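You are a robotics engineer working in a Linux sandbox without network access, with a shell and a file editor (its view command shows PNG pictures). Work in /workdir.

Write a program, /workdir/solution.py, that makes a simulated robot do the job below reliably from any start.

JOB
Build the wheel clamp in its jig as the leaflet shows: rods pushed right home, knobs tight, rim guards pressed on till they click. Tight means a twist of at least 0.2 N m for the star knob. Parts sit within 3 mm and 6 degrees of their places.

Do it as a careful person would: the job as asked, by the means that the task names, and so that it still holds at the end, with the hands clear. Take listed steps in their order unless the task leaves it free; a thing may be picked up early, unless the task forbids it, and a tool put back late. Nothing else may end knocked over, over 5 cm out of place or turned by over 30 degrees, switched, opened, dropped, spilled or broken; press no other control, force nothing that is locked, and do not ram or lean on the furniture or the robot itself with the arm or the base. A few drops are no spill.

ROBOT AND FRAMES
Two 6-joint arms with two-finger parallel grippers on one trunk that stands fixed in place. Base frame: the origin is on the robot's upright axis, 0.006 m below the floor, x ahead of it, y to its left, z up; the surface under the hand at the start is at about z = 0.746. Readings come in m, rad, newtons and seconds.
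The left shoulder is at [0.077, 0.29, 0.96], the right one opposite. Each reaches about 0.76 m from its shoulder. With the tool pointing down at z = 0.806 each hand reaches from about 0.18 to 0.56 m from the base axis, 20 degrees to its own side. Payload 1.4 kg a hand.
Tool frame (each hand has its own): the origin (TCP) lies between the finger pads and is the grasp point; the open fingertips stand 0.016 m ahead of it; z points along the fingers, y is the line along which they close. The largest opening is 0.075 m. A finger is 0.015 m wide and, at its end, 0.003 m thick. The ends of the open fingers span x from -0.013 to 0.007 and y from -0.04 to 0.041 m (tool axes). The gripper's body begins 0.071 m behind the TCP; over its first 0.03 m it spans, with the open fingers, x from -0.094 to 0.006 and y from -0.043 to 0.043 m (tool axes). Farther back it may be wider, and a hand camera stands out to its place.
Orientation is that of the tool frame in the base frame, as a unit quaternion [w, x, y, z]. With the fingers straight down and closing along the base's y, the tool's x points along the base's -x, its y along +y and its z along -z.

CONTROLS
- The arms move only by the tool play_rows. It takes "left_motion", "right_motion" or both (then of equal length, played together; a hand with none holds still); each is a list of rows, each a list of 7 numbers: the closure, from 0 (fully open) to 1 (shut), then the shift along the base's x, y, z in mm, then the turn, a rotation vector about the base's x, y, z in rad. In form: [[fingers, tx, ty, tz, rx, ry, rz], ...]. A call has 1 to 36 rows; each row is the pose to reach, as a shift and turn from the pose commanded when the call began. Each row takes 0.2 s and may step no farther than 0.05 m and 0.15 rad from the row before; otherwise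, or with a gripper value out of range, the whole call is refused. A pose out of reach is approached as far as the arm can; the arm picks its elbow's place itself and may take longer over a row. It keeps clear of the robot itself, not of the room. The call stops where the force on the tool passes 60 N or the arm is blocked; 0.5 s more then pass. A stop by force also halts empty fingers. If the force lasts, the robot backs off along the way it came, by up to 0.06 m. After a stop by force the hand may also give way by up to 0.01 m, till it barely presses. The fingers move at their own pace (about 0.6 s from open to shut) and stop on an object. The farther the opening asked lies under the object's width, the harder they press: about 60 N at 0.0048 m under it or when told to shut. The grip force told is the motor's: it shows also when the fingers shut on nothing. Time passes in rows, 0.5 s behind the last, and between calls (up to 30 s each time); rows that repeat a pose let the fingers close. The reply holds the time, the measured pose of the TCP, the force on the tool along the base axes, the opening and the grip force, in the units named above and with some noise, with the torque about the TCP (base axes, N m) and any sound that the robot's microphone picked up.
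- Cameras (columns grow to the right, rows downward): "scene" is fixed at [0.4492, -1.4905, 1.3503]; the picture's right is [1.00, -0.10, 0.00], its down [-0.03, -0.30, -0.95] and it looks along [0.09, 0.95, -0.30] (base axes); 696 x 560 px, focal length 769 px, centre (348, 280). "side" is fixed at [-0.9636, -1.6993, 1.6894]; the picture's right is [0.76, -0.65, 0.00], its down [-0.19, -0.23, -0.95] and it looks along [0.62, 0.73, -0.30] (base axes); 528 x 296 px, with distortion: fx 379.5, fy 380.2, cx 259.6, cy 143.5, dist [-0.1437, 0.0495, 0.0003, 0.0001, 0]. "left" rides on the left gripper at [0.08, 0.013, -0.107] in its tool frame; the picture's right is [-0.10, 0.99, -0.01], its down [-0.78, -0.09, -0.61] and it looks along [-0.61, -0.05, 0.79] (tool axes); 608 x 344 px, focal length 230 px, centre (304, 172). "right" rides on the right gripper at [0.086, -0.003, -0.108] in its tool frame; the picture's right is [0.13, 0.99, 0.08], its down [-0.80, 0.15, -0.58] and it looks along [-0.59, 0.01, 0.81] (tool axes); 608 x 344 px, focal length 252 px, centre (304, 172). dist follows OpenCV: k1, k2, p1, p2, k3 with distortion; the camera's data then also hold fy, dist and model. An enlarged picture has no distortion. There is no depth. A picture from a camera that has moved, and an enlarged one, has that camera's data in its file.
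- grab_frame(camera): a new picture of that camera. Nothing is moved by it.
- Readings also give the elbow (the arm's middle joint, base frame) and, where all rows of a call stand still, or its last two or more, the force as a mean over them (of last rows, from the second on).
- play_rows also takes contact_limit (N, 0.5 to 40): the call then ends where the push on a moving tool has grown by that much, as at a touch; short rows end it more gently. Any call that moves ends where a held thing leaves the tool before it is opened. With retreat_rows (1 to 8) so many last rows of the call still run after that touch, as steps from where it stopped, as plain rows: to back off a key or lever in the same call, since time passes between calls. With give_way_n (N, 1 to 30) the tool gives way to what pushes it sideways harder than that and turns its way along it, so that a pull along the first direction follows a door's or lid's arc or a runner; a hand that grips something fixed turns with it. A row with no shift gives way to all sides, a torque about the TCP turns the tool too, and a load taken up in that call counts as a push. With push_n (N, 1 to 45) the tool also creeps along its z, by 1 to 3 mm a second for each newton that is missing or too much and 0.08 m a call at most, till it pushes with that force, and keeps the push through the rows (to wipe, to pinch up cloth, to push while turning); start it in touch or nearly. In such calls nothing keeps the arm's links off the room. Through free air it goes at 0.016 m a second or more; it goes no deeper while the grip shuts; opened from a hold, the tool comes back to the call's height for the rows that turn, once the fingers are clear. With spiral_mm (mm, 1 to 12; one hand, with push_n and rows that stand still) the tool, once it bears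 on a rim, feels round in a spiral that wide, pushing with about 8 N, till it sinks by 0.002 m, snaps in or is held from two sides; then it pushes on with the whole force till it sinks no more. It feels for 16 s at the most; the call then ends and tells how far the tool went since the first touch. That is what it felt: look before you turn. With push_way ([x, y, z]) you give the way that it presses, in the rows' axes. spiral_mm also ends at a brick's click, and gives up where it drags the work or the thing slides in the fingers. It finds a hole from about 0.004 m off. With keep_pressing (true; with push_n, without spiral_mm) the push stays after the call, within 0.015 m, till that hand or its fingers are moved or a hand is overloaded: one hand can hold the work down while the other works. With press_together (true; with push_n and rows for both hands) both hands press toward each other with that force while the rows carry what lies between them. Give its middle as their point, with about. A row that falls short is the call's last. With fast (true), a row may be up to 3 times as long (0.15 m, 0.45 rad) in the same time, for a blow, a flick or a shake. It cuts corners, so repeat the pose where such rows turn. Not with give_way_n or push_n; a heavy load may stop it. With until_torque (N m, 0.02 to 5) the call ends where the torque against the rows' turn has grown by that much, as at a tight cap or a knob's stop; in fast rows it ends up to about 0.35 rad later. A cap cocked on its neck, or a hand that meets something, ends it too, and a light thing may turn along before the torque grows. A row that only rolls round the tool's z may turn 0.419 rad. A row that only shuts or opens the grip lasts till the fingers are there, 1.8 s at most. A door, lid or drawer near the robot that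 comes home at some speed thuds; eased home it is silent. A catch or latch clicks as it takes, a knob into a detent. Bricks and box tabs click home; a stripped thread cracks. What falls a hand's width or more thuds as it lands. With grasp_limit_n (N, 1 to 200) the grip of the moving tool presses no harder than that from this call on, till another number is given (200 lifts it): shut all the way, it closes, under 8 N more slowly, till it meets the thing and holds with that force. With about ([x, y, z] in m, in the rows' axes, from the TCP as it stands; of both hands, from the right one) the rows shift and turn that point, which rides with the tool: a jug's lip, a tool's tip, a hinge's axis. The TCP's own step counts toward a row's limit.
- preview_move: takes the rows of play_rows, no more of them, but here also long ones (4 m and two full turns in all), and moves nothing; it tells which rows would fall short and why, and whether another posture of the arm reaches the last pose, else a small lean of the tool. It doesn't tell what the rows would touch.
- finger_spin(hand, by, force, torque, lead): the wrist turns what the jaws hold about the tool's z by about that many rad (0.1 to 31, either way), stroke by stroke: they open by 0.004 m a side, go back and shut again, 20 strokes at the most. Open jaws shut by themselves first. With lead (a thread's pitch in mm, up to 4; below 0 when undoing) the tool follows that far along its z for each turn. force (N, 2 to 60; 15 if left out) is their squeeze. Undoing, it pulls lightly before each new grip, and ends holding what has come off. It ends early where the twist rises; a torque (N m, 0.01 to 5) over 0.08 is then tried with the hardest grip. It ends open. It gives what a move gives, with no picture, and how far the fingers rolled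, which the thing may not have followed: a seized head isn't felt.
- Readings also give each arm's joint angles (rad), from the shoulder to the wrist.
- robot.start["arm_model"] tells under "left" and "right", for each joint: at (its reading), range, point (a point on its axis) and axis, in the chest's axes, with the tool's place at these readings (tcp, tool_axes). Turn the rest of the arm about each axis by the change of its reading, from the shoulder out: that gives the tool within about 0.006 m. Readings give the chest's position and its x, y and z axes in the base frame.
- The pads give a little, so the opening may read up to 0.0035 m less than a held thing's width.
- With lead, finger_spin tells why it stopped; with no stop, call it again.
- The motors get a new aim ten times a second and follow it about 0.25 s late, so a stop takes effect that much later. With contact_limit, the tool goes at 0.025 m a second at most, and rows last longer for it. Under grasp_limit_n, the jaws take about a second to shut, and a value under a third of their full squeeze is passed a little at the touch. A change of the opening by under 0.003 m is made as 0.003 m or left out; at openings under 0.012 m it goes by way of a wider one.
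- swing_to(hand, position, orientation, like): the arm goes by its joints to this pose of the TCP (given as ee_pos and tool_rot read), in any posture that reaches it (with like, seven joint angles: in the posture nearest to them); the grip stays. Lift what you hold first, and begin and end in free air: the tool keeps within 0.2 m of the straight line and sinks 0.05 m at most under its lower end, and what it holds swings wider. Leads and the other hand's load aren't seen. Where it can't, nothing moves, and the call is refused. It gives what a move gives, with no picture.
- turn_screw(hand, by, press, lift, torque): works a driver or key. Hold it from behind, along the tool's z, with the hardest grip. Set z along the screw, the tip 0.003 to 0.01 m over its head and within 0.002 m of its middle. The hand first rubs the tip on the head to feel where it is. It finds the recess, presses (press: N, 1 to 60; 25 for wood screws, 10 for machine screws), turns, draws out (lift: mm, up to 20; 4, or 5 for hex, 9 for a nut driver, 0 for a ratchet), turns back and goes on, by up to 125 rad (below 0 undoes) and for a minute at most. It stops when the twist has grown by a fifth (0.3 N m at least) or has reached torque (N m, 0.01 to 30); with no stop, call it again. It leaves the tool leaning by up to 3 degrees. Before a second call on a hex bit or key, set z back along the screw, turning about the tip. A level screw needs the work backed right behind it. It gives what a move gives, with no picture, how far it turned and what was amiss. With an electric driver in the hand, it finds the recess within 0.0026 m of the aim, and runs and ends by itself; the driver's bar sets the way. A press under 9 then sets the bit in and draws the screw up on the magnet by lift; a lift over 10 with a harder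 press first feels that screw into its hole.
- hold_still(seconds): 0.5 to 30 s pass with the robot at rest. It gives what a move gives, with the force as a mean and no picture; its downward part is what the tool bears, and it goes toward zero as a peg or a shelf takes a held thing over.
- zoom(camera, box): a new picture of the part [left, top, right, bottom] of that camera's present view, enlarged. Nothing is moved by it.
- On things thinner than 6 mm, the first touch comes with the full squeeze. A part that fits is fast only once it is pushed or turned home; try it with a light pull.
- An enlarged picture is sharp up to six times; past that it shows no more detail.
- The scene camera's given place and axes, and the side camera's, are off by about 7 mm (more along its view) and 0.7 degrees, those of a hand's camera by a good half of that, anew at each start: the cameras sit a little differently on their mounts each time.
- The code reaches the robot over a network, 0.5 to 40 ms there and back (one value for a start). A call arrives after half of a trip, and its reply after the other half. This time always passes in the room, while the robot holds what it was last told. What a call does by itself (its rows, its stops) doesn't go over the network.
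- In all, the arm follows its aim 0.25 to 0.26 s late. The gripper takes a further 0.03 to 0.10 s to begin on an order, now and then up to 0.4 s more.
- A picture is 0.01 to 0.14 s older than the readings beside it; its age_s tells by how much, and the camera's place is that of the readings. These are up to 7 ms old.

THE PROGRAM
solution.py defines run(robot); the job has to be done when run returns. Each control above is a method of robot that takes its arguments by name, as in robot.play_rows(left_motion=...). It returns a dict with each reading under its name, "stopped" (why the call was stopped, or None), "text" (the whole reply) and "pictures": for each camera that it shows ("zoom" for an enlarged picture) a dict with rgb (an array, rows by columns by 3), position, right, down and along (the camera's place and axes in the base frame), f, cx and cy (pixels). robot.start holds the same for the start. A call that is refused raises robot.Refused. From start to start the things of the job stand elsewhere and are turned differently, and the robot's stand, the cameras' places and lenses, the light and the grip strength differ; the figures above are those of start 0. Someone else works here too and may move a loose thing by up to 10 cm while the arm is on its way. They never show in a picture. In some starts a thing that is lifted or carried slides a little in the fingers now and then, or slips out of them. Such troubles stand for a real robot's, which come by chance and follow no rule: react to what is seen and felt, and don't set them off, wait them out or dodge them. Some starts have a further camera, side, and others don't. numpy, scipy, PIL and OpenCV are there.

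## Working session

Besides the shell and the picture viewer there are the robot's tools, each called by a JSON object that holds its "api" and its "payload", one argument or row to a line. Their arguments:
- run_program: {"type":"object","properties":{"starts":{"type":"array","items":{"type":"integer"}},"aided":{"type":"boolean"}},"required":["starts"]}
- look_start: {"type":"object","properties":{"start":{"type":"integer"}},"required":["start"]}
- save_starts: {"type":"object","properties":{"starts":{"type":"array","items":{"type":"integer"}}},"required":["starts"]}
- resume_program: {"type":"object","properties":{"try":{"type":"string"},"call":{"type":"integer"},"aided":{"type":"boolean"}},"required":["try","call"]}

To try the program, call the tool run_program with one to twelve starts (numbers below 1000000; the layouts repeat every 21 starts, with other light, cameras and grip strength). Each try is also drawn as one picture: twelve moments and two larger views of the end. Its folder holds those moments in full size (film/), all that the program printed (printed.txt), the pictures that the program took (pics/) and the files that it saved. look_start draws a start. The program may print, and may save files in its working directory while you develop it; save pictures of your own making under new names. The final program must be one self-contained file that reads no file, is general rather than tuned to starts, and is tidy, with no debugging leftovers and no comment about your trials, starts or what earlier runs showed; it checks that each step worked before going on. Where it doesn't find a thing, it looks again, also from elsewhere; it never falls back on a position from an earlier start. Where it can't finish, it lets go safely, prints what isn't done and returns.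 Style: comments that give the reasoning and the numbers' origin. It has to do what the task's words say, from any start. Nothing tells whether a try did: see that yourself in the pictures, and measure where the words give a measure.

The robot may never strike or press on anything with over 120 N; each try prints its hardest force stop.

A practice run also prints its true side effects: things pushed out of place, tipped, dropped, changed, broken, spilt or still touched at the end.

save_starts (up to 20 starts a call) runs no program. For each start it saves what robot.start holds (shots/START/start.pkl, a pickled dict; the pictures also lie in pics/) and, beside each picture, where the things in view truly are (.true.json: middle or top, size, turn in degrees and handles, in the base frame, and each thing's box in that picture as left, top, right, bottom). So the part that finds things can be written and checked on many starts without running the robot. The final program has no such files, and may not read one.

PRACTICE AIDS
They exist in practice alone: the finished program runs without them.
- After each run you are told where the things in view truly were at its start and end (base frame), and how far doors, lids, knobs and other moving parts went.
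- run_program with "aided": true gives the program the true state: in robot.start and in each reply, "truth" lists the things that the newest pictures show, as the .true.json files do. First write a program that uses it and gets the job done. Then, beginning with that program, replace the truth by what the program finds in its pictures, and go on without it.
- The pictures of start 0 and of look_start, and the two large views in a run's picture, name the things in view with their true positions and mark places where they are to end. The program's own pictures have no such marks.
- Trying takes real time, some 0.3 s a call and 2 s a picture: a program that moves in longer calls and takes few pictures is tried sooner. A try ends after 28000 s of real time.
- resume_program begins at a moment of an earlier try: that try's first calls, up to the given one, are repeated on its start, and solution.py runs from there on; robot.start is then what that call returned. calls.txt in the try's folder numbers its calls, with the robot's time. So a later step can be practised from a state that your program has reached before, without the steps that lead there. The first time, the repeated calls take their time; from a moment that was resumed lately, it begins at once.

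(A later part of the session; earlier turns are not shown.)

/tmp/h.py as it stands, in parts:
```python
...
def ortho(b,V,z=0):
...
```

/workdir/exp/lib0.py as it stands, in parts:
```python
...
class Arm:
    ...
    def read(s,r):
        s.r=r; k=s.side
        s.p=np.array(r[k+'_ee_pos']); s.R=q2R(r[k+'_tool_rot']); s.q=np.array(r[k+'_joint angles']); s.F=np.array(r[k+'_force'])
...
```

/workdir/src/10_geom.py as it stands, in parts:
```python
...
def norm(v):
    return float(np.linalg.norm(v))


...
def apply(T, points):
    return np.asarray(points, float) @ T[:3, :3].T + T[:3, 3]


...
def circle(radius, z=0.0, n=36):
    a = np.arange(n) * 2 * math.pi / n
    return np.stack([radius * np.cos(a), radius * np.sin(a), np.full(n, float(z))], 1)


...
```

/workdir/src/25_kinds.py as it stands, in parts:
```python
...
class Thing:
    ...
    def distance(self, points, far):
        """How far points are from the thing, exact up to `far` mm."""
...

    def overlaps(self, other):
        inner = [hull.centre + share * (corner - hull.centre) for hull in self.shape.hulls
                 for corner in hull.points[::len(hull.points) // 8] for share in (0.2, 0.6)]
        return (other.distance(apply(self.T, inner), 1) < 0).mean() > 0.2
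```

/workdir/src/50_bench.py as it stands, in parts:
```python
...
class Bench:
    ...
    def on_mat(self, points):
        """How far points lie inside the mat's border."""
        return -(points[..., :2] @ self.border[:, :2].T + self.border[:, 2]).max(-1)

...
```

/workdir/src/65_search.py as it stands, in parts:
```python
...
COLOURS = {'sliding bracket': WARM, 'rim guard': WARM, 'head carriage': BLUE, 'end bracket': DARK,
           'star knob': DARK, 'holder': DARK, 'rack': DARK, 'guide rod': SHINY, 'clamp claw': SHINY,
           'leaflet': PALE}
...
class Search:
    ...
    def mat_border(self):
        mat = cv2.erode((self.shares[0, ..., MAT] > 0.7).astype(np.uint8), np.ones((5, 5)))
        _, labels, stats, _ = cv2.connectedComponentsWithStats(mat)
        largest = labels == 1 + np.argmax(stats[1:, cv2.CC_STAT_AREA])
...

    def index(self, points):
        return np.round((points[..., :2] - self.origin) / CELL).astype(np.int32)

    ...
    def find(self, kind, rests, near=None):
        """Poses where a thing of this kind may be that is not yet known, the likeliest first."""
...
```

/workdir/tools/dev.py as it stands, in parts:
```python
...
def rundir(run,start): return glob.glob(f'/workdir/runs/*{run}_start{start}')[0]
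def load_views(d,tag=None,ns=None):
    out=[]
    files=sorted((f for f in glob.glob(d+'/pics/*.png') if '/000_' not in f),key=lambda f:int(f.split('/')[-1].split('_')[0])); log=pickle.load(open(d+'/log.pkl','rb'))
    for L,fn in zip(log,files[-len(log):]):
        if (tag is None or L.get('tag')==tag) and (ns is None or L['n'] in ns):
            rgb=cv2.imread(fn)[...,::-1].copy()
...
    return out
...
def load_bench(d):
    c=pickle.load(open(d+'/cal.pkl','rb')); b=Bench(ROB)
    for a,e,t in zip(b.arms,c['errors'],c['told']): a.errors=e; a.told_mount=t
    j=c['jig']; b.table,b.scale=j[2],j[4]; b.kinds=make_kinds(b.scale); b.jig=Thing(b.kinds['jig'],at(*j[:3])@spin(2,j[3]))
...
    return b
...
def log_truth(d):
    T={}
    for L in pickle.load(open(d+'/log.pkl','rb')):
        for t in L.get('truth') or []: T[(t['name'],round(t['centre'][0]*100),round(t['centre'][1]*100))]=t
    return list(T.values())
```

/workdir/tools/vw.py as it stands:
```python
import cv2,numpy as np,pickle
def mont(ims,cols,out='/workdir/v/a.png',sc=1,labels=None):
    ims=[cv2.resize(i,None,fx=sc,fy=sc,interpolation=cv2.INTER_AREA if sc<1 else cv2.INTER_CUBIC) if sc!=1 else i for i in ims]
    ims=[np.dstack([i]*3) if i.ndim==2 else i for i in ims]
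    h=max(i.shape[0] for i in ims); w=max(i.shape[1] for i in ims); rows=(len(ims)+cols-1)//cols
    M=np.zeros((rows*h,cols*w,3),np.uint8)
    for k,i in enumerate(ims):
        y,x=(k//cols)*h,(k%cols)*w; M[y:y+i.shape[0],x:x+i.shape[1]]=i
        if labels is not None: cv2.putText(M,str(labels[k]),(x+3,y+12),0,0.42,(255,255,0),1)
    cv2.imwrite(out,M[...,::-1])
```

```bash
cd /workdir && cat src/50_bench.py src/60_calibrate.py src/65_search.py src/70_survey.py
```

```text
# ---------------------------------------------------------------------------------------------
# The bench: what stands where, and how a hand gets about without touching it.
# ---------------------------------------------------------------------------------------------

ROOMY = 25.0  # mm of clearance beyond which more is of no use
SIGHT = 18 * DEG  # the middle of the camera's free sight, from the tool's z towards the fingers


class Bench:
    def __init__(self, robot):
        self.arms = [Arm(robot, 'right'), Arm(robot, 'left')]
        self.scale = 1.0
        self.kinds = make_kinds(self.scale)
        self.things = []
        self.jig = None
        self.table = 746.0  # as the task gives it, till it is measured
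        self.border = None  # of the mat, as lines
        self.unseen = 90.0  # till the bench is surveyed, anything up to this height may stand on it

    def on_mat(self, points):
        """How far points lie inside the mat's border."""
        return -(points[..., :2] @ self.border[:, :2].T + self.border[:, 2]).max(-1)

    def hulls(self, without=None, near=None):
        """The solids that may hide something; with `near`, only those within 200 mm of it."""
        return [hull.moved(thing.T) for thing in self.things if thing is not without
                and (near is None or thing.distance(near[None], 0)[0] < 200)
                for hull in thing.shape.hulls]

    def clearance(self, tools, balls, without=(), table=True):
        """For each tool pose, the least distance of the balls that ride on it from anything."""
        centres = np.einsum('nij,bj->nbi', tools[:, :3, :3], balls[:, :3]) + tools[:, None, :3, 3]
        centres, radii = centres.reshape(-1, 3), np.tile(balls[:, 3], len(tools))
        bottoms = centres[:, 2] - radii
        free = np.minimum(bottoms - self.table - self.unseen, ROOMY) if table else np.full(len(radii), ROOMY)
        for thing in self.things:
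            if thing not in without:
                low, high = thing.corners.min(0), thing.corners.max(0)
                near = np.flatnonzero(bottoms < high[2] + ROOMY)
                for k in (0, 1):
                    off = np.abs(centres[near, k] - (low[k] + high[k]) / 2) - radii[near]
                    near = near[off < (high[k] - low[k]) / 2 + ROOMY]
                if len(near):
                    gaps = thing.distance(centres[near], ROOMY + radii[near]) - radii[near]
                    free[near] = np.minimum(free[near], gaps)
        return free.reshape(len(tools), len(balls)).min(1)

    def balls(self, arm, gap=None):
        """The hand and what it holds, as balls in the tool frame."""
        balls = hand_balls(max(arm.gap, arm.opening) if gap is None else gap, arm.mount[:3, 3])
        if arm.load is None:
            return balls
        low, high = arm.load.shape.bounds
        grid = itertools.product(*(np.linspace(a, b, 2 + int((b - a) / 14)) for a, b in zip(low, high)))
        points = apply(arm.hold, list(grid))
        return np.vstack([balls, np.column_stack([points, np.zeros(len(points))])])

    def travel(self, arm, T):
        """Bring the tool to T through free air: up, across and down, as low as is safe."""
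        balls = self.balls(arm)
        ends = np.array([arm.true_pose(arm.aim), T])
        first, last = joints_for(inv(arm.base) @ np.array([arm.aim, arm.reading_for(T)]))
        best = (-math.inf, None)
        for height in self.table + np.array([0, 60, 90, 120, 150, 180, 220, 270]):
            for drawn_in in (0, 0.15, 0.35):
                over = ends.copy()
                over[:, 2, 3] = np.maximum(over[:, 2, 3], height)
                over[:, :2, 3] += drawn_in * (arm.base[:2, 3] - over[:, :2, 3])
                stops = [first, *np.clip(arm.joints(over)[0], JOINT_LOW + 0.03, JOINT_HIGH - 0.03), last]
                path = np.vstack([np.linspace(a, b, 2 + int(np.abs(b - a).max() / 0.025))
                                  for a, b in zip(stops, stops[1:])])
                tools = arm.true_pose(arm.base @ links(path)[6])
                free = self.clearance(tools, balls, [arm.load])
                gone = np.cumsum(np.r_[0, np.linalg.norm(np.diff(tools[:, :3, 3], axis=0), axis=1)])
                # The ends may be tight; away from them the path has to gain room, up to 18 mm.
                needed = np.minimum(np.minimum(free[0] + gone / 5, free[-1] + (gone[-1] - gone) / 5) - 2, 18)
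                spare = (free - needed).min()
                if spare >= 0:
                    return arm.follow(path)
                if spare > best[0] and free.min() > min(free[0], free[-1], 6) - 3:
                    best = (spare, path)
        if best[1] is None:
            raise Trouble(f'no free way for the {arm.side} hand')
        arm.follow(best[1])

    def park(self, arm):
        """Hold a hand high over its own side of the bench, out of the other one's way."""
        outward = math.copysign(25 * DEG, arm.base[1, 3])
        T = arm.base @ spin(2, outward) @ at(260, 0, 0) @ facing(0, 15 * DEG)
        if norm(twist_to(arm.tool, T)[:3]) > 30:
            self.travel(arm, T)

    def viewpoints(self, arm, point, distances, slopes, rolls=(0,)):
        """Reachable, free tool poses that show a point in the camera's free sight, along lines
        `slopes` degrees from the upright. Returns them with their joint readings."""
        grid = np.array(list(itertools.product(distances, slopes, range(-180, 180, 15), rolls)), float)
        slope, towards, roll = grid[:, 1:].T * DEG
        tools = facing(towards, slope) @ spin(2, roll)
        tools[:, :3, 3] = point - grid[:, :1] * tools[:, :3, 2]
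        tools = tools @ spin(1, SIGHT) @ at(*-arm.mount[:3, 3])
        q, slack = arm.joints(tools)
        good = (slack > 0.1) & (tools[:, 0, 3] > 170) & (np.abs(q[:, 0]) < 1.3)
        good[good] = self.clearance(tools[good], self.balls(arm), [arm.load]) > 20
        return tools[good], q[good]


# ---------------------------------------------------------------------------------------------
# Calibration. The hands truly stand up to 8 degrees and some cm from their readings, far more
# than the fits of this kit allow. Each hand looks at its own fingers and at the bolted jig from
# several postures; that gives the arms' errors, the jig's place, the table and the kit's size.
# ---------------------------------------------------------------------------------------------

CALIBRATION_VIEWS = 8
JIG_SCORE = 0.4  # a true fit finds 0.5 to 0.75 of the jig's edges


def blobs(view, hue, width, least=12):
    """The middles of the strongly coloured patches of a hue (degrees), largest first."""
    h, s, v = cv2.split(cv2.cvtColor(cv2.blur(view.rgb, (3, 3)), cv2.COLOR_RGB2HSV))
    mask = (np.abs((2.0 * h - hue + 180) % 360 - 180) < width) & (s > 100) & (v > 40)
    _, _, stats, middles = cv2.connectedComponentsWithStats(mask.astype(np.uint8))
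    areas = stats[1:, cv2.CC_STAT_AREA]
    return [middles[1 + k] for k in np.argsort(-areas) if areas[k] >= least]


def fit_jig(shape, T, view):
    """Fit the jig from a rough pose. Its many parallel edges offer false fits, so several
    distances and headings are tried."""
    sight = unit(T[:3, 3] - view.eye)
    starts = [found for depth in (-24, -12, 0, 12, 24) for turn in (-3, 0, 3) for found in
              slide(shape, nudged(T, np.r_[depth * sight, turn * DEG * EZ]), view, 40, 2)]
    best = Fit(T)
    for _, start in sorted(starts, key=lambda found: -found[0])[:4]:
        for _ in range(2):
            fit = refine(shape, start, [view], spread(15, 3 * DEG), level=2, most=800)
            start = fit.T
        miss = twist_to(T, fit.T)
        if fit.count > 150 and norm(miss[:3]) < 70 and norm(miss[3:]) < 14 * DEG and fit.score > best.score:
            best = fit
    return best


def spot_jig(bench, view):
    """The best fit of the jig to any orange and blue patches that lie a pocket's pitch apart."""
    fits = [Fit(None)]
    for pixels in itertools.product(blobs(view, 20, 16)[:8], blobs(view, 222, 22)[:8]):
        orange, blue = view.at_height(pixels, bench.table + POCKET_FLOOR)
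        ratio = -POCKET_Y['sliding bracket'] * bench.scale / max(norm(blue - orange), 1)
        if 0.75 < ratio < 1.3 and norm(blue - view.eye) < 650:
            middle = view.eye + ratio * (blue - view.eye) - POCKET_FLOOR * EZ
            T = at(*middle) @ spin(2, heading(blue - orange) - 90 * DEG)
            fits.append(fit_jig(bench.kinds['jig'].shape, T, view))
    return max(fits, key=lambda fit: fit.score)


def fit_fingers(arm, views):
    """Where the open fingers lie in the tool frame that the camera's told place implies."""
    shape = finger_edges(arm.gap)
    views = [View(v.rgb, v.f, *(v.centre + 0.5), arm.told_mount) for v in views]
    starts = [found for depth in range(-15, 16, 3) for found in
              slide(shape, at(*unit(views[0].eye) * depth), views[0], 14, 1)]
    fits = [refine(shape, T, views, spread(4, 0.4 * DEG), believed=np.eye(4))
            for _, T in sorted(starts, key=lambda found: -found[0])[:3]]
    return max(fits, key=lambda fit: fit.score)


def whitener(covariance):
    return np.linalg.inv(np.linalg.cholesky(covariance))


class Calibration:
    """Least squares over all sightings of the jig and of the fingers."""

    def __init__(self, bench):
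        self.bench = bench
        self.sightings = {arm: {} for arm in bench.arms}
        self.fingers = {}
        self.jig = None  # x, y, z, heading, size

    def add(self, view, fit):
        seen = inv(view.T) @ fit.T
        axes = np.kron(np.eye(2), view.T[:3, :3])
        # The arm model itself is good to about 0.5 mm and 0.1 degrees at the camera.
        model = lever(seen[:3, 3]) @ np.linalg.inv(spread(0.5, 0.1 * DEG)) @ lever(seen[:3, 3]).T
        picture = np.linalg.inv(axes.T @ fit.info @ axes) + np.linalg.inv(spread(0.2, 0.1 * DEG))
        seen[:3, 3] /= self.bench.scale
        self.sightings[view.arm][view] = view.reading, seen, whitener(model + picture), fit.score
        if self.jig is None:
            self.jig = np.r_[fit.T[:3, 3], heading(fit.T[:3, 0]), self.bench.scale]

    def residuals(self, x, most_twist):
        self.jig = x[:5]
        jig = at(*x[:3]) @ spin(2, x[3])
        out = [[(x[4] - 1.03) / 0.05]]
        for arm, deviations in zip(self.bench.arms, x[5:].reshape(2, -1)):
            arm.errors = USUAL_ERRORS + ERROR_SPREAD * deviations
            out.append(deviations)
            if arm in self.fingers:
                fit = self.fingers[arm]
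                weight = np.linalg.cholesky(fit.info + spread(100, 1)).T / 2
                out.append(weight @ (arm.errors[CAMERA_TWIST] - twist_to(np.eye(4), fit.T)))
            if self.sightings[arm]:
                readings, seen, weights, _ = map(np.array, zip(*self.sightings[arm].values()))
                tools = arm.true_pose(readings, most_twist)
                expected = np.linalg.inv(tools @ arm.mount) @ jig
                miss = np.hstack([expected[:, :3, 3] - x[4] * seen[:, :3, 3],
                                  rotvec(expected[:, :3, :3] @ seen[:, :3, :3].transpose(0, 2, 1))])
                out.append(np.einsum('nij,nj->ni', weights, miss).ravel())
                out.append((tools - readings)[:, :3, 3].mean(0) / 8)
        return np.concatenate(out)

    def solve(self, most_twist=MOST_TWIST):
        bench = self.bench
        x = np.concatenate([self.jig] + [(arm.errors - USUAL_ERRORS) / ERROR_SPREAD for arm in bench.arms])
        steps = np.r_[10, 10, 10, 0.03, 0.03, np.ones(len(x) - 5)]
        self.residuals(least_squares(self.residuals, x, x_scale=steps, loss='soft_l1', f_scale=2.5,
                                     max_nfev=15, args=[most_twist]).x, most_twist)
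        bench.table, bench.scale = self.jig[2], self.jig[4]
        bench.kinds = make_kinds(bench.scale)
        bench.jig = Thing(bench.kinds['jig'], at(*self.jig[:3]) @ spin(2, self.jig[3]))
        # Till the leaflet has been seen, the hands take it to stand close behind the jig.
        bench.things = [bench.jig, Thing(bench.kinds['leaflet'], bench.jig.T @ at(x=170)),
                        Thing(bench.kinds['stand'], np.eye(4))]

    def revise(self, arm):
        """Fit the earlier pictures again, now that their cameras' places are better known."""
        for view, (reading, _, _, score) in list(self.sightings[arm].items()):
            view.T = arm.true_pose(reading) @ arm.mount
            fit = refine(self.bench.jig.shape, self.bench.jig.T, [view], spread(15, 3 * DEG), most=800)
            if fit.score > score:
                self.add(view, fit)
            view.cache.clear()
        # A large twist is easily taken for joint offsets; a lower limit on it first tells them apart.
        for share in (0.5, 0.75, 1):
            self.solve(share * MOST_TWIST)


def first_sight(bench, arm):
    """Look over the middle of the bench, from one place after another, till the jig shows."""
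    spots = [(520, 60), (450, -60), (450, 200), (620, 0), (520, -200), (520, 320)]
    for x, y in ([bench.jig.T[:2, 3]] if bench.jig else []) + spots:
        tools, q = bench.viewpoints(arm, np.array([x, y, bench.table]), (340, 380), (30, 40, 50))
        if len(tools):
            bench.travel(arm, tools[np.argmin(np.abs(q[:, 4:]).sum(1) + 4 * np.abs(tools[:, 0, 1]))])
            view = arm.look()
            fit = spot_jig(bench, view)
            if fit.score > JIG_SCORE:
                return view, fit
    raise Trouble('the jig was not found')


def calibrate(bench):
    calibration = Calibration(bench)
    for arm in bench.arms:
        arm.opening = WIDEST_GAP
        bench.park(arm)
    for arm in bench.arms:
        tips = finger_edges(arm.gap).start
        finger_views = [arm.look(apply(arm.tool, tips), 12)]
        calibration.add(*first_sight(bench, arm))
        finger_views.append(arm.look(apply(arm.tool, tips), 12))
        calibration.fingers[arm] = fit_fingers(arm, finger_views)
        calibration.solve()
        tools, q = bench.viewpoints(arm, bench.jig.middle, (230, 290, 350), range(15, 66, 10),
                                    range(-60, 61, 30))
        # Postures as unlike as can be tell the joints' errors apart.
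        chosen = [int(np.argmin(np.abs(q[:, 4:]).sum(1)))]
        while len(chosen) < 2 * CALIBRATION_VIEWS:
            unlike = np.linalg.norm((q[:, None] - q[chosen]) * [2, 1, 1, 1, 1, 0.5], axis=2)
            chosen.append(int(np.argmax(unlike.min(1))))
        chosen[:CALIBRATION_VIEWS] = sorted(chosen[:CALIBRATION_VIEWS], key=lambda k: q[k, 5])
        for k in chosen:
            if len(calibration.sightings[arm]) > CALIBRATION_VIEWS or arm.joints(tools[k])[1] < 0:
                continue
            bench.travel(arm, tools[k])
            view = arm.look(bench.jig.corners, 10)
            fit = fit_jig(bench.jig.shape, bench.jig.T, view)
            if fit.score > JIG_SCORE:
                calibration.add(view, fit)
                calibration.solve()
        calibration.revise(arm)
        bench.park(arm)
        if len(calibration.sightings[arm]) < 5:
            raise Trouble(f'the {arm.side} camera could not measure the jig')
    return calibration


# ---------------------------------------------------------------------------------------------
# Finding things. Wide pictures from several places are pooled in a grid of cells over the bench;
# colour there says where to try a shape, and its edges decide whether it is there.
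# ---------------------------------------------------------------------------------------------

CELL = 3.0
LAYERS = np.arange(2.0, 120, 6)  # heights over the table
WARM, BLUE, DARK, SHINY, PALE, MAT = range(6)
COLOURS = {'sliding bracket': WARM, 'rim guard': WARM, 'head carriage': BLUE, 'end bracket': DARK,
           'star knob': DARK, 'holder': DARK, 'rack': DARK, 'guide rod': SHINY, 'clamp claw': SHINY,
           'leaflet': PALE}


def tints(view):
    """Brightness, greenness and warmth, as logarithms: a colour cast only adds to them."""
    r, g, b = cv2.split(np.log(cv2.GaussianBlur(view.rgb, (0, 0), 0.8).astype(np.float32) + 8))
    return np.dstack([g, g - (r + b) / 2, r - b])


def colour_masks(bench, views):
    """For each view of one camera, which pixels are of which colour. The green mat, which covers
    most of the ground round the jig, and the grey things on it set the scale."""
    ground = apply(bench.jig.T, list(itertools.product(range(-200, 201, 20), range(-600, 501, 20), [0])))
    samples = np.vstack([tints(view)[tuple(view.project(ground[view.sees(ground)]).astype(int).T[::-1])]
                         for view in views])
    grey, green = np.percentile(samples[:, 1], (5, 40))
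    mat = np.median(samples[samples[:, 1] >= green], 0)
    for view in views:
        light, greenness, warmth = cv2.split(tints(view) - mat)
        warm, blue = warmth > 0.9, warmth < -0.6
        plain = ~warm & ~blue
        neutral = plain & ((greenness < -0.5 * max(mat[1] - grey, 0.14)) | (light < -0.8))
        # Polished steel mirrors the mat; it shows only by standing out from what is round it.
        smooth = cv2.GaussianBlur(view.rgb, (0, 0), 0.8)
        around = cv2.medianBlur(smooth, 21)
        shiny = cv2.absdiff(smooth, around).max(2) > 4 + 0.07 * around[..., 1]
        shiny = plain & (cv2.morphologyEx(shiny.astype(np.uint8), cv2.MORPH_CLOSE, np.ones((5, 5))) > 0)
        masks = np.dstack([warm, blue, neutral & (light < 0), shiny, neutral & (light >= 0),
                           plain & ~neutral, np.ones_like(warm)]).astype(np.uint8)
        hand = np.zeros(warm.shape, np.uint8)
        for hull in view.blockers:
            cv2.fillConvexPoly(hand, cv2.convexHull(view.project(apply(view.T, hull.points)).astype(np.int32)), 1)
        masks[cv2.dilate(hand, np.ones((9, 9))) > 0] = 0
        yield view, masks


def footprints(kind, rest):
    """Points in a thing that lies as `rest`, points just round it, and the headings worth trying."""
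    thing = Thing(kind, rest)
    low, high = thing.corners.min(0) - 12, thing.corners.max(0) + 12
    low[2], high[2] = 1, min(high[2], 75)
    points = np.random.default_rng(0).uniform(low, high, (6000, 3))
    depth = thing.distance(points, 20)
    # A third of them are taken at the far ends, which alone tell where a long thing begins.
    body, halo = (np.vstack([some[:36], some[np.argsort(-np.hypot(*some[:, :2].T))[:36:2]]])
                  for some in (points[depth < -1.5], points[(depth > 6) & (depth < 12)]))
    period = next(turn for turn in np.array([10, 60, 180, 360]) * DEG
                  if np.abs(kind.twins - inv(rest) @ spin(2, turn) @ rest).max((1, 2)).min() < 1e-6)
    step = min(5 / np.hypot(*body[:, :2].T).max(), 20 * DEG)
    return body, halo, np.arange(0, period - 1e-6, step)


class Search:
    def __init__(self, bench, views):
        self.bench, self.views = bench, views
        self.origin = np.array([100.0, -800.0])
        grid = np.stack(np.meshgrid(np.arange(310), np.arange(534), [0], indexing='ij'), -1)[:, :, 0]
        self.cells = grid * CELL + [*self.origin, bench.table]
        sums = np.zeros((len(LAYERS), *grid.shape[:2], MAT + 2), np.float32)
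        for arm in {view.arm for view in views}:
            for view, masks in colour_masks(bench, [view for view in views if view.arm is arm]):
                nearness = (200 / np.linalg.norm(self.cells - view.eye, axis=2, keepdims=True)) ** 2
                nearness = nearness.astype(np.float32)
                lens = np.array([[view.f, 0, view.centre[0]], [0, view.f, view.centre[1]], [0, 0, 1]])
                ahead = ((self.cells - view.eye) @ view.T[:3, 2] > 100)[..., None]
                for layer, z in zip(sums, LAYERS):
                    plane = np.array([[0, CELL, 0, 0], [CELL, 0, 0, 0], [*self.origin, bench.table + z, 1]]).T
                    layer += nearness * ahead * cv2.warpPerspective(
                        masks, lens @ inv(view.T)[:3] @ plane, grid.shape[1::-1],
                        flags=cv2.INTER_NEAREST | cv2.WARP_INVERSE_MAP)
        self.shares = sums[..., :-1] / (sums[..., -1:] + 0.05)

    def mat_border(self):
        mat = cv2.erode((self.shares[0, ..., MAT] > 0.7).astype(np.uint8), np.ones((5, 5)))
        _, labels, stats, _ = cv2.connectedComponentsWithStats(mat)
        largest = labels == 1 + np.argmax(stats[1:, cv2.CC_STAT_AREA])
        return ConvexHull(self.cells[largest, :2]).equations

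    def index(self, points):
        return np.round((points[..., :2] - self.origin) / CELL).astype(np.int32)

    def supports(self):
        """The height over the table of whatever a loose thing could lie on, for each cell."""
        heights = np.zeros(self.cells.shape[:2], np.float32)
        hulls = [hull.moved(thing.T) for thing in self.bench.things if not thing.loose
                 for hull in thing.shape.hulls]
        for hull in sorted(hulls, key=lambda hull: hull.points[:, 2].max()):
            cv2.fillConvexPoly(heights, cv2.convexHull(self.index(hull.points)[:, ::-1].copy()),
                               hull.points[:, 2].max() - self.bench.table)
        return heights

    def guesses(self, kind, rest, allowed, count):
        """The poses in which a thing that lies as `rest` is best filled with its colour."""
        shares, supports = self.shares[..., COLOURS[kind.name]].reshape(len(LAYERS), -1), self.supports()
        body, halo, turns = footprints(kind, rest)
        lowest = np.minimum((supports.ravel() + np.median(body[:, 2])) // 6, len(LAYERS) - 3).astype(int)
        possible = allowed.ravel() & (np.take_along_axis(shares, lowest + [[0], [2]], 0).max(0) > 0.4)
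        starts = np.flatnonzero(possible)[::3 if len(turns) > 40 else 1]
        best = np.zeros((3, supports.size), np.float32)
        for turn in turns:
            points = apply(spin(2, turn), np.vstack([body, halo]))
            steps = np.round(points[:, :2] / CELL).astype(int) @ [supports.shape[1], 1]
            cells = starts[possible.take(starts[:, None] + steps[:len(body):5], mode='wrap').mean(1) > 0.75]
            under = (cells[:, None] + steps) % supports.size
            lift = supports.ravel()[under[:, :len(body)]].max(1)
            layers = np.minimum((points[:, 2] + lift[:, None] + 1) // 6, len(LAYERS) - 1).astype(int)
            filled = shares[layers, under]
            score = filled[:, :len(body)].mean(1) - 0.6 * filled[:, len(body):].mean(1) - lift / 300
            better = score > best[0, cells]
            best[:, cells[better]] = score[better], np.full(better.sum(), turn), lift[better]
        scores, found = best[0].reshape(supports.shape), []
        while len(found) < count and scores.max() > 0.1:
            k = int(scores.argmax())
            i, j = divmod(k, scores.shape[1])
            found.append((scores[i, j], at(*self.cells[i, j] + best[2, k] * EZ) @ spin(2, best[1, k]) @ rest))
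            cv2.circle(scores, (j, i), 3, 0, -1)
        return found

    def fit(self, kind, T):
        middle = apply(T, kind.middle)
        others = self.bench.hulls(near=middle)
        marks = apply(T, kind.shape.corners[::len(kind.shape.corners) // 8])
        views = sorted(self.views, key=lambda v: -v.sees(marks).mean() / norm(v.eye - middle))[:4]
        return refine(kind.shape, T, views, spread((8, 8, 2), np.array([2, 2, 15]) * DEG), others, most=200)

    def find(self, kind, rests, near=None):
        """Poses where a thing of this kind may be that is not yet known, the likeliest first."""
        # The mat's found border lies some 6 mm inside the true one.
        allowed = self.bench.on_mat(self.cells) > np.abs(kind.shape.bounds).max() / 8 - 12
        if near is not None:
            allowed &= np.linalg.norm(self.cells[..., :2] - near[:2], axis=2) < 170
        guesses = sorted((guess for rest in rests for guess in self.guesses(kind, rest, allowed, 120)),
                         key=lambda guess: -guess[0])
        offered, fits = [], []
        for batch, least in ((guesses[:16], 1.0), (guesses[16:150], 0.7)):
            for filled, T in batch:
                fit = self.fit(kind, T)
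                fits.append((1.5 * fit.score + 0.75 * filled, Thing(kind, fit.T)))
            for merit, thing in sorted(fits, key=lambda fit: -fit[0]):
                if merit > least and not any(map(thing.overlaps, self.bench.things + offered)):
                    offered.append(thing)
                    thing.merit = merit
                    yield thing


# ---------------------------------------------------------------------------------------------
# Finding the parts. Colour only says where to try; the edges decide what is there.
# ---------------------------------------------------------------------------------------------

# Survey postures: distance of the tool from the arm's base, its lean, and the arm's turns
# outwards (degrees). Together they show each spot within reach in two pictures or more.
SURVEY = ((200, -8, (35, 0, -35)), (300, -5, (-55, -20, 15, 50)), (420, 5, (28, 3, -22, -47)),
          (490, 12, (-25, 10)))


def survey(bench, arms):
    views = []
    for arm in arms:
        for reach, lean, turns in SURVEY:
            for turn in np.sign(arm.base[1, 3]) * np.array(turns) * DEG:
                tools = np.array([arm.base @ spin(2, turn) @ at(r) @ facing(0, (lean + more) * DEG)
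                                  for r in range(reach, reach - 200, -25) for more in (0, 8)])
                tools[:, 2, 3] = bench.table + 170
                good = (arm.joints(tools)[1] > 0.05) & (bench.clearance(tools, bench.balls(arm)) > 20)
                if good.any():
                    bench.travel(arm, tools[good][0])
                    views.append(arm.look())
        bench.park(arm)
    return views
```

```bash
cd /workdir && cat exp/hook.py exp/e6.py tools/dev.py tools/det.py tools/build.py tools/pr tools/truth.py; cat /tmp/h.py; ls runs
```

```text
# ---- dev hooks ----
import pickle, time, traceback, base64, zlib
np.set_printoptions(suppress=True,precision=2,linewidth=200)
LOG=[]; TRUTH={}
class Rec:
    def __init__(s,robot): s.r=robot; s.start=robot.start; s.Refused=robot.Refused; s.n=0; s.clock=0; s.last=robot.start; s.truth=robot.start.get('truth')
    def __getattr__(s,k):
        def f(**kw):
            r=getattr(s.r,k)(**kw); s.n+=1; s.clock=r.get('clock',s.clock); s.last=r
            if r.get('truth') and r.get('pictures'): s.truth=r['truth']
            extra=[l for l in r['text'].split('\n') if l and not l.startswith(('left','right','clock','chest'))]
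            if extra and not r.get('pictures'): print('   #%d'%s.n,k,extra)
            return r
        return f
def P(*a): print('[%d %.0fs]'%(ROBOT.n,ROBOT.clock),*a)
def tw(t): return np.r_[t[:3],t[3:]/DEG]
_look=Arm.look
def look(self,*a,**k):
    v=_look(self,*a,**k); v.n=ROBOT.n
    LOG.append(dict(n=v.n,side=self.side,f=v.f,c=v.centre+.5,T=v.T,reading=v.reading,gap=self.gap,mount=self.mount,truth=ROBOT.last.get('truth'),fits=[])); v.log=LOG[-1]
    return v
Arm.look=look
def dev_run(body):
    def run(robot):
        global ROBOT
        ROBOT=Rec(robot); t=time.process_time()
        try: body(ROBOT)
        except Exception: print(traceback.format_exc())
        P('end; cpu %.0f'%(time.process_time()-t))
        pickle.dump(LOG,open('log.pkl','wb')); print('\n'*3000)
    return run
def restore(robot,blob):
    c=pickle.loads(zlib.decompress(base64.b64decode(blob))); b=Bench(robot)
    for a,e,t in zip(b.arms,c['errors'],c['told']): a.errors=e; a.told_mount=t
    j=c['jig']; b.table,b.scale=j[2],j[4]; b.kinds=make_kinds(b.scale); b.jig=Thing(b.kinds['jig'],at(*j[:3])@spin(2,j[3]))
    b.things=[b.jig,Thing(b.kinds['leaflet'],b.jig.T@at(x=170)),Thing(b.kinds['stand'],np.eye(4))]
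    return b
@dev_run
def run(robot):
    b=Bench(robot); c=calibrate(b)
    P('jig',c.jig[:3],c.jig[3]/DEG,'scale %.4f'%c.jig[4])
    for a in b.arms:
        e=a.errors; R=[]
        for r,seen,w,_ in c.sightings[a].values():
            s=seen.copy(); s[:3,3]*=b.scale; R.append(tw(twist_to(b.jig.T,a.true_pose(r)@a.mount@s)))
        P(a.side,'off',(e[OFFSETS]/DEG).round(1),'tw',tw(e[SPACE_TWIST]).round(1),'%.2f'%c.fingers[a].score,'res',len(R),np.sqrt(np.mean(np.square(R),0)))
    pickle.dump(dict(key=robot.start['left_ee_pos'],jig=c.jig,errors=[a.errors for a in b.arms],sight=[[x[:3] for x in c.sightings[a].values()] for a in b.arms],told=[a.told_mount for a in b.arms]),open('cal.pkl','wb'))
    for v in survey(b,b.arms): v.log['tag']='survey'
import sys,glob,pickle,time; sys.path.insert(0,'/workdir/tools')
for _f in sorted(glob.glob('/workdir/src/*.py')): exec(compile(open(_f).read(),_f,'exec'))
from vw import mont
np.set_printoptions(suppress=True,precision=2,linewidth=170)
def overlay(view,items,others=(),k=1,im=None):
    im=cv2.resize(view.rgb,None,fx=k,fy=k,interpolation=cv2.INTER_CUBIC) if im is None else im
    for j,(sh,T) in enumerate(items):
        _,px,_,_=edge_samples(sh,T,view,others,most=900,spacing=4/k)
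        for x,y in np.round((px+.5)*k-.5).astype(int): im[y,x]=[(255,0,255),(255,255,0),(0,255,255)][j%3]
    return im
def rundir(run,start): return glob.glob(f'/workdir/runs/*{run}_start{start}')[0]
def load_views(d,tag=None,ns=None):
    out=[]
    files=sorted((f for f in glob.glob(d+'/pics/*.png') if '/000_' not in f),key=lambda f:int(f.split('/')[-1].split('_')[0])); log=pickle.load(open(d+'/log.pkl','rb'))
    for L,fn in zip(log,files[-len(log):]):
        if (tag is None or L.get('tag')==tag) and (ns is None or L['n'] in ns):
            rgb=cv2.imread(fn)[...,::-1].copy()
            v=View(rgb,L['f'],*L['c'],L['T'],[h.moved(inv(L['mount']),1.2) for h in finger_hulls(L['gap'])]); v.log=L; v.n=L['n']; v.arm=L['side']; out.append(v)
    return out
class ROB: start=pickle.load(open('/workdir/shots/0/start.pkl','rb'))
def load_bench(d):
    c=pickle.load(open(d+'/cal.pkl','rb')); b=Bench(ROB)
    for a,e,t in zip(b.arms,c['errors'],c['told']): a.errors=e; a.told_mount=t
    j=c['jig']; b.table,b.scale=j[2],j[4]; b.kinds=make_kinds(b.scale); b.jig=Thing(b.kinds['jig'],at(*j[:3])@spin(2,j[3]))
    b.things=[b.jig,Thing(b.kinds['leaflet'],b.jig.T@at(x=170)),Thing(b.kinds['stand'],np.eye(4))]; b.cal=c
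    return b
def tw(t): return np.r_[t[:3],t[3:]/DEG]
def log_truth(d):
    T={}
    for L in pickle.load(open(d+'/log.pkl','rb')):
        for t in L.get('truth') or []: T[(t['name'],round(t['centre'][0]*100),round(t['centre'][1]*100))]=t
    return list(T.values())
import sys; sys.path.insert(0,'/workdir/tools')
from dev import *
for s in sys.argv[2:]:
    d=rundir(sys.argv[1],s); b=load_bench(d); V=load_views(d,'survey'); TR=log_truth(d); t0=time.time()
    b.things.pop(1); S=Search(b,V); b.border=S.mat_border(); line=[]
    for name,n in (('leaflet',1),('holder',1),('sliding bracket',1),('head carriage',1),('rack',1),('guide rod',2),('end bracket',1),('rim guard',4),('clamp claw',4),('star knob',2)):
        k=b.kinds[name]; out=[]
        for th in itertools.islice(S.find(k,k.rests),n):
            b.things.append(th); tr=[norm(th.middle-1000*np.array(t['centre'])) for t in TR if t['name']==name!='leaflet']
            out.append('%.2f'%th.merit+('(%.0f)'%min(tr) if tr else str((inv(b.jig.T)@th.T)[:2,3].astype(int))))
        line.append(name[-5:].strip()+' '+' '.join(out)+' MISSING'*(len(out)<n))
    print(s,'%.0fs'%(time.time()-t0),'; '.join(line))
#!/usr/bin/env python3
# build.py [dev file ...]: concatenates src/*.py (+ dev hooks) into solution.py
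import sys,glob
s=''.join(open(f).read() for f in sorted(glob.glob('/workdir/src/*.py')))
for f in sys.argv[1:]: s+='\n\n'+open(f).read()
open('/workdir/solution.py','w').write(s); compile(s,'solution.py','exec'); print(s.count('\n'),'lines')
#!/bin/bash
# pr RUN START [tail]
grep -v '^$' /workdir/runs/*$1_start$2/printed.txt | cut -c1-${4:-230} | tail -n ${3:-60}
import json,glob,numpy as np
def truth(s):
    T={}
    for f in glob.glob(f'/workdir/shots/{s}/pics/*.true.json'):
        for t in json.load(open(f))['things']:
            T[(t['name'],tuple(t['centre']))]=t
    return sorted(T.values(),key=lambda t:t['name'])
import sys; sys.path.insert(0,'/workdir/tools')
from dev import *
def ortho(b,V,z=0):
    X,Y=np.meshgrid(np.arange(1050,140,-2.),np.arange(720,-720,-2.),indexing='ij'); P=np.dstack([X,Y,0*X+b.table+z])
    best=np.zeros(X.shape); im=np.zeros(X.shape+(3,),np.uint8)
    for v in V:
        m=np.ones(v.rgb.shape[:2],np.uint8)
        for h in v.blockers: cv2.fillConvexPoly(m,cv2.convexHull(v.project(apply(v.T,h.points)).astype(np.int32)),0)
        m=cv2.erode(m,np.ones((9,9),np.uint8))
        px=v.project(P).astype(np.float32); d=P-v.eye; w=cv2.remap(m,px,None,cv2.INTER_NEAREST)*(-d[...,2])/np.linalg.norm(d,axis=2)
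        c=cv2.remap(v.rgb,px,None,cv2.INTER_LINEAR); s=w>best; im[s]=c[s]; best[s]=w[s]
    return im
if __name__=='__main__':
  ims=[]
  for s in (2,4,6,8):
    d=rundir('014',s); ims.append(ortho(load_bench(d),load_views(d,'survey')))
  mont(ims,2)
002_start0
004_start0
005_start0
005_start5
005_start6
006_start0
007_start0
007_start21
007_start42
008_start21
008_start3
009_start0
009_start6
010_start0
011_start1
011_start11
011_start13
011_start16
011_start18
011_start2
011_start3
011_start4
011_start6
011_start8
012_start16
012_start6
013_start6
014_start0
014_start1
014_start2
014_start3
014_start4
014_start5
014_start6
014_start7
014_start8
014_start9
```

View /workdir/start0/pics/000_scene.png

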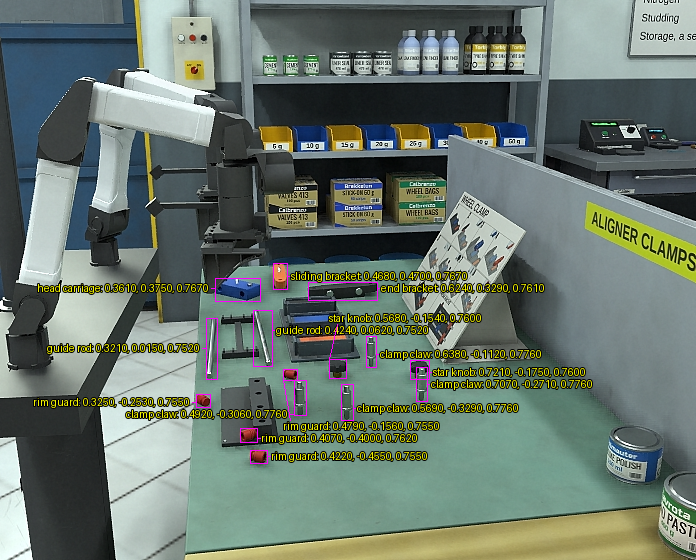

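```bash
cd /workdir && cat > /tmp/d1.py <<'E'
import sys; sys.path.insert(0,'/workdir/tools'); sys.path.insert(0,'/tmp')
from dev import *
from h import ortho
ims=[]
for s in sys.argv[2:]:
    d=rundir(sys.argv[1],s); b=load_bench(d); V=load_views(d,'survey'); TR=log_truth(d); t0=time.time()
    b.things.pop(1); S=Search(b,V); b.border=S.mat_border(); line=[]
    im=ortho(b,V)
    px=lambda p:(int((720-p[1])/2),int((1050-p[0])/2))
    X,Y=np.meshgrid(np.arange(1050,140,-2.),np.arange(720,-720,-2.),indexing='ij')
    im[np.abs(b.on_mat(np.dstack([X,Y])))<1.2]=(255,0,255)
    for name,n in (('leaflet',1),('holder',1),('sliding bracket',1),('head carriage',1),('rack',1),('guide rod',2),('end bracket',1),('rim guard',4),('clamp claw',4),('star knob',2)):
        k=b.kinds[name]; out=[]
        for th in itertools.islice(S.find(k,k.rests),n):
            b.things.append(th); tr=[norm(th.middle-1000*np.array(t['centre'])) for t in TR if t['name']==name!='leaflet']
            if tr and min(tr)>20:
                print(s,name,th.merit,th.middle,b.on_mat(th.middle),b.table)
                cv2.circle(im,px(th.middle),12,(255,0,0),1)
    ims.append(im)
mont(ims,2)
E
rm -f v/a.png; python3 /tmp/d1.py 014 0 3 6 8
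```

```text
0 guide rod 1.1736481 [ 610.41 -648.34  750.05] 151.66498179840812 744.6597747247087
3 rim guard 1.275517 [542.28 303.76 760.3 ] 251.2551834507484 750.9438380843687
3 rim guard 1.050293 [666.55 211.39 760.08] 313.7397143036385 750.9438380843687
3 rim guard 0.9059979 [564.94 277.57 747.72] 275.3106701809319 750.9438380843687
3 rim guard 0.8404287 [619.4  229.57 748.32] 332.3085866666519 750.9438380843687
6 rim guard 1.540532 [771.08 482.13 748.34] 178.16285350823648 740.1752849078928
6 rim guard 1.4447186 [747.45 402.3  748.46] 260.47972112210755 740.1752849078928
8 guide rod 1.0385965 [ 374.56 -601.03  744.66] 151.55521352168563 737.9661492195185
8 rim guard 1.2463162 [543.79 391.86 747.61] 287.2806943324249 737.9661492195185
```

View /workdir/v/a.png

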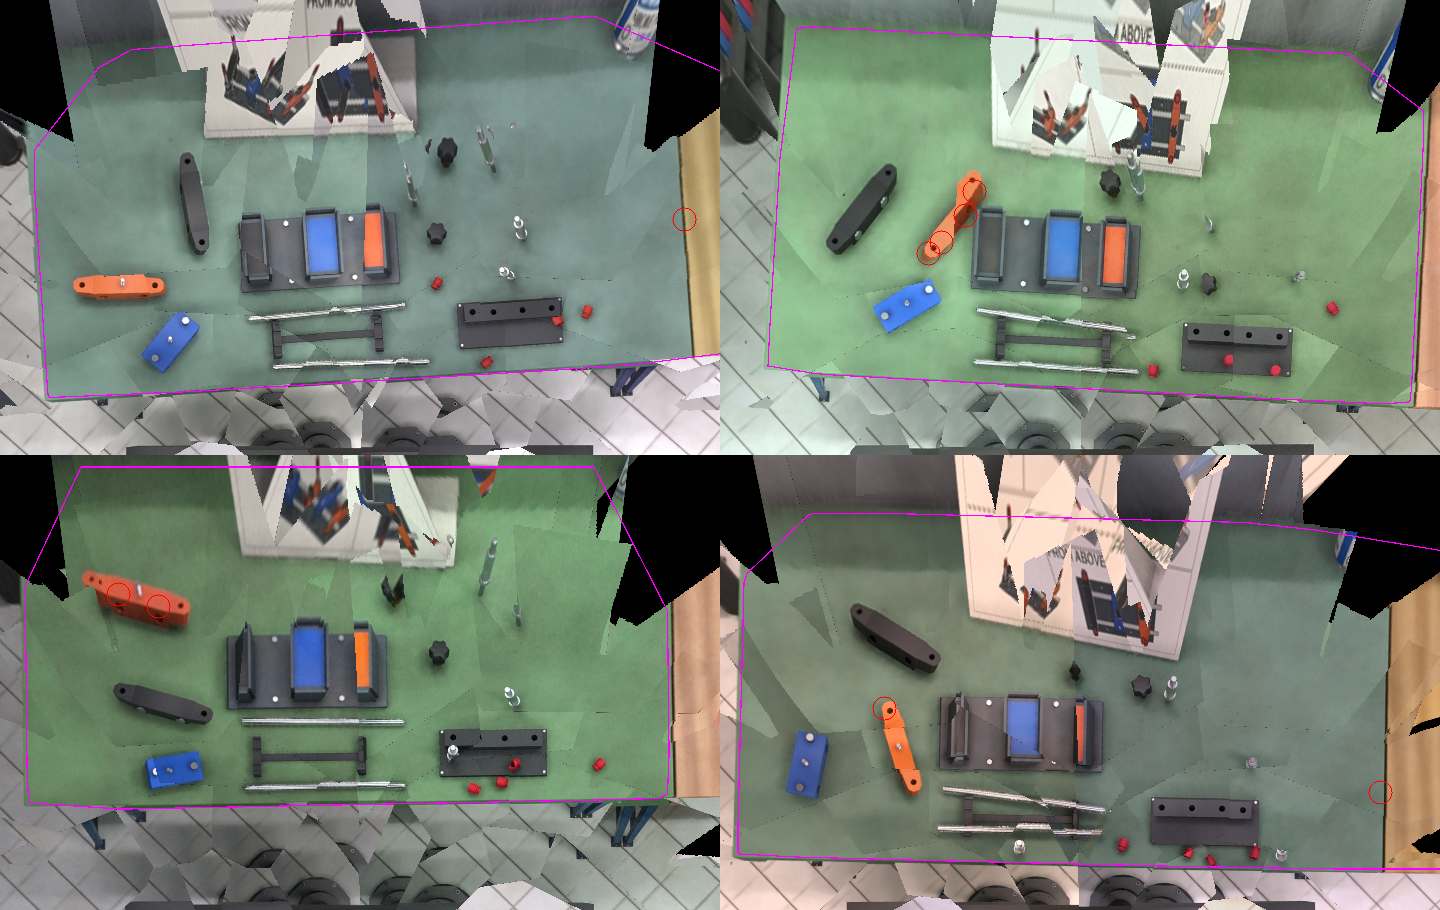

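```bash
cd /workdir && python3 - <<'E'
import re
p='src/65_search.py'; s=open(p).read()
s=s.replace("""                           plain & ~neutral, np.ones_like(warm)]).astype(np.uint8)""","""                           (np.abs(warmth) < 0.3) & ~neutral, np.ones_like(warm)]).astype(np.uint8)""")
s=s.replace("""                if merit > least and not any(map(thing.overlaps, self.bench.things + offered)):
                    offered.append(thing)
""","""                if merit > least and not any(clash(thing, other) for other in self.bench.things + offered):
                    offered.append(thing)
""")
s=s.replace('''class Search:
''','''def clash(thing, other):
    """Whether a supposed thing lies in a known one, or is likely just the fringe of it."""
    fringe = other.loose and other.name != thing.name and COLOURS[other.name] == COLOURS[thing.name]
    inner = [hull.centre + share * (corner - hull.centre) for hull in thing.shape.hulls
             for corner in hull.points[::len(hull.points) // 8] for share in (0.2, 0.6)]
    depth = other.distance(apply(thing.T, inner), 15)
    return (depth < 0).mean() > 0.2 or fringe and (depth < 10).mean() > 0.5


class Search:
''')
open(p,'w').write(s)
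p='src/25_kinds.py'; s=open(p).read()
s=s[:s.index("\n    def overlaps")]
open(p,'w').write(s)
E
python3 tools/det.py 014 0 1 2 3 4 > /tmp/o1 & python3 tools/det.py 014 5 6 7 8 9 > /tmp/o2; wait; cat /tmp/o1 /tmp/o2; python3 tools/build.py exp/hook.py exp/e6.py
```

```text
0 7s aflet 1.58[235   4]; older 1.39[-165 -370]; acket 1.37(5); riage 1.40(3); rack 1.32[-167   -6]; e rod 1.40(371) 1.22(9); acket 1.22(8); guard 1.15(3) 1.13(3) 1.10(4) 1.02(3); claw 1.23(3) 1.15(3) 1.14(4) 1.05(3); knob 1.43(3) 1.13(5)
1 8s aflet 1.40[ 236 -144]; older 1.39[-167 -371]; acket 1.01(7); riage 1.26(8); rack 1.01[-169   -7]; e rod 1.09(16) 1.05(5); acket 1.13(9); guard 1.19(5) 1.15(6) 1.37(4) 1.11(6); claw 1.11(6) 1.11(6) 1.07(6) 0.95(7); knob 1.35(10) 1.23(8)
2 7s aflet 1.30[ 231 -108]; older 1.43[-167 -371]; acket 1.41(10); riage 1.39(11); rack 1.30[-168   -6]; e rod 1.16(17) 1.06(10); acket 1.39(5); guard 1.42(13) 1.09(10) 1.04(14) 1.30(13); claw 1.14(9) 1.11(10) 1.07(11) 1.04(7); knob 1.29(9) 1.13(11)
3 10s aflet 1.44[187 -71]; older 1.45[-165 -371]; acket 1.26(3); riage 1.38(2); rack 1.26[-168   -3]; e rod 1.21(8) 1.06(7); acket 1.40(2); guard 1.03(511) 0.73(255) MISSING; claw 1.16(5) 1.07(4) 1.06(4) 0.91(5); knob 1.35(3) 0.96(6)
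4 10s aflet 1.39[204 -21]; older 1.53[-164 -371]; acket 1.26(5); riage 1.39(8); rack 1.02[-169   -5]; e rod 0.95(4) 0.95(6); acket 1.29(8); guard 1.24(6) 1.12(4) 1.09(8) 1.03(7); claw 1.16(6) 1.12(5) 1.04(4) 0.99(3); knob 1.34(5) 1.14(4)
5 8s aflet 1.54[202 -75]; older 1.49[-166 -370]; acket 1.20(8); riage 1.38(8); rack 1.41[-169   -3]; e rod 1.30(12) 1.22(13); acket 1.18(7); guard 1.21(6) 1.16(5) 1.03(5) 1.09(5); claw 1.14(5) 1.12(4) 1.00(6) 0.96(7); knob 1.34(7) 1.25(5)
6 8s aflet 1.15[217 -86]; older 1.35[-164 -372]; acket 1.09(3); riage 1.25(1); rack 1.31[-167   -6]; e rod 1.15(8) 1.04(6); acket 1.27(2); guard 1.09(4) 1.05(4) 1.54(808) 1.44(727); claw 1.13(2) 0.96(2) 0.93(1) 0.93(2); knob 1.09(3) 1.07(2)
7 9s aflet 1.58[242  -6]; older 1.54[-165 -369]; acket 1.24(3); riage 1.15(2); rack 1.12[-169   -3]; e rod 1.27(10) 1.09(8); acket 1.36(5); guard 1.14(6) 1.08(5) 1.35(6) 0.97(5); claw 1.14(5) 1.08(5) 1.03(5) 0.95(1); knob 1.37(4) 1.33(3)
8 9s aflet 1.51[ 186 -101]; older 1.30[-165 -371]; acket 1.37(4); riage 1.44(4); rack 1.00[-168   -6]; e rod 1.12(6) 1.01(7); acket 1.31(4); guard 1.10(6) 1.09(5) 1.05(6) 1.00(6); claw 1.22(4) 1.17(3) 1.05(2) 0.88(3); knob 1.22(3) 1.19(3)
9 8s aflet 1.48[ 211 -189]; older 1.58[-164 -370]; acket 1.40(5); riage 1.33(6); rack 1.17[-170   -6]; e rod 1.26(12) 1.18(8); acket 1.38(4); guard 1.34(6) 1.30(3) 1.28(6) 1.38(468); claw 1.20(5) 1.18(3) 1.18(5) 0.99(2); knob 1.43(3) 1.17(3)
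1434 lines
```

```bash
cd /workdir && sed -i 's/print(s,name,th.merit,th.middle,b.on_mat(th.middle),b.table)/print(s,name,th.merit,th.middle,b.on_mat(th.middle),b.table,[(o.name,o.distance(th.middle[None],50)[0].round()) for o in b.things[:-1] if o.distance(th.middle[None],50)[0]<30])/' /tmp/d1.py; rm -f v/a.png; python3 /tmp/d1.py 014 0 3 6 9
```

```text
0 guide rod 1.4002473 [784.95 147.76 749.17] 189.1232544338851 744.6597747247087 [('leaflet', np.float64(-4.0))]
3 rim guard 1.0338798 [545.77 306.32 751.94] 254.59850786574066 750.9438380843687 [('sliding bracket', np.float64(11.0))]
3 rim guard 0.7297073 [552.84 -83.07 798.36] 282.92443342932086 750.9438380843687 [('jig', np.float64(14.0))]
6 rim guard 1.540532 [771.08 482.13 748.34] 178.16285350823648 740.1752849078928 [('sliding bracket', np.float64(8.0))]
6 rim guard 1.4447186 [747.45 402.3  748.46] 260.47972112210755 740.1752849078928 [('sliding bracket', np.float64(6.0))]
9 rim guard 1.3792956 [689.19 175.41 748.91] 277.6805254946107 741.4333934687892 [('sliding bracket', np.float64(10.0))]
```

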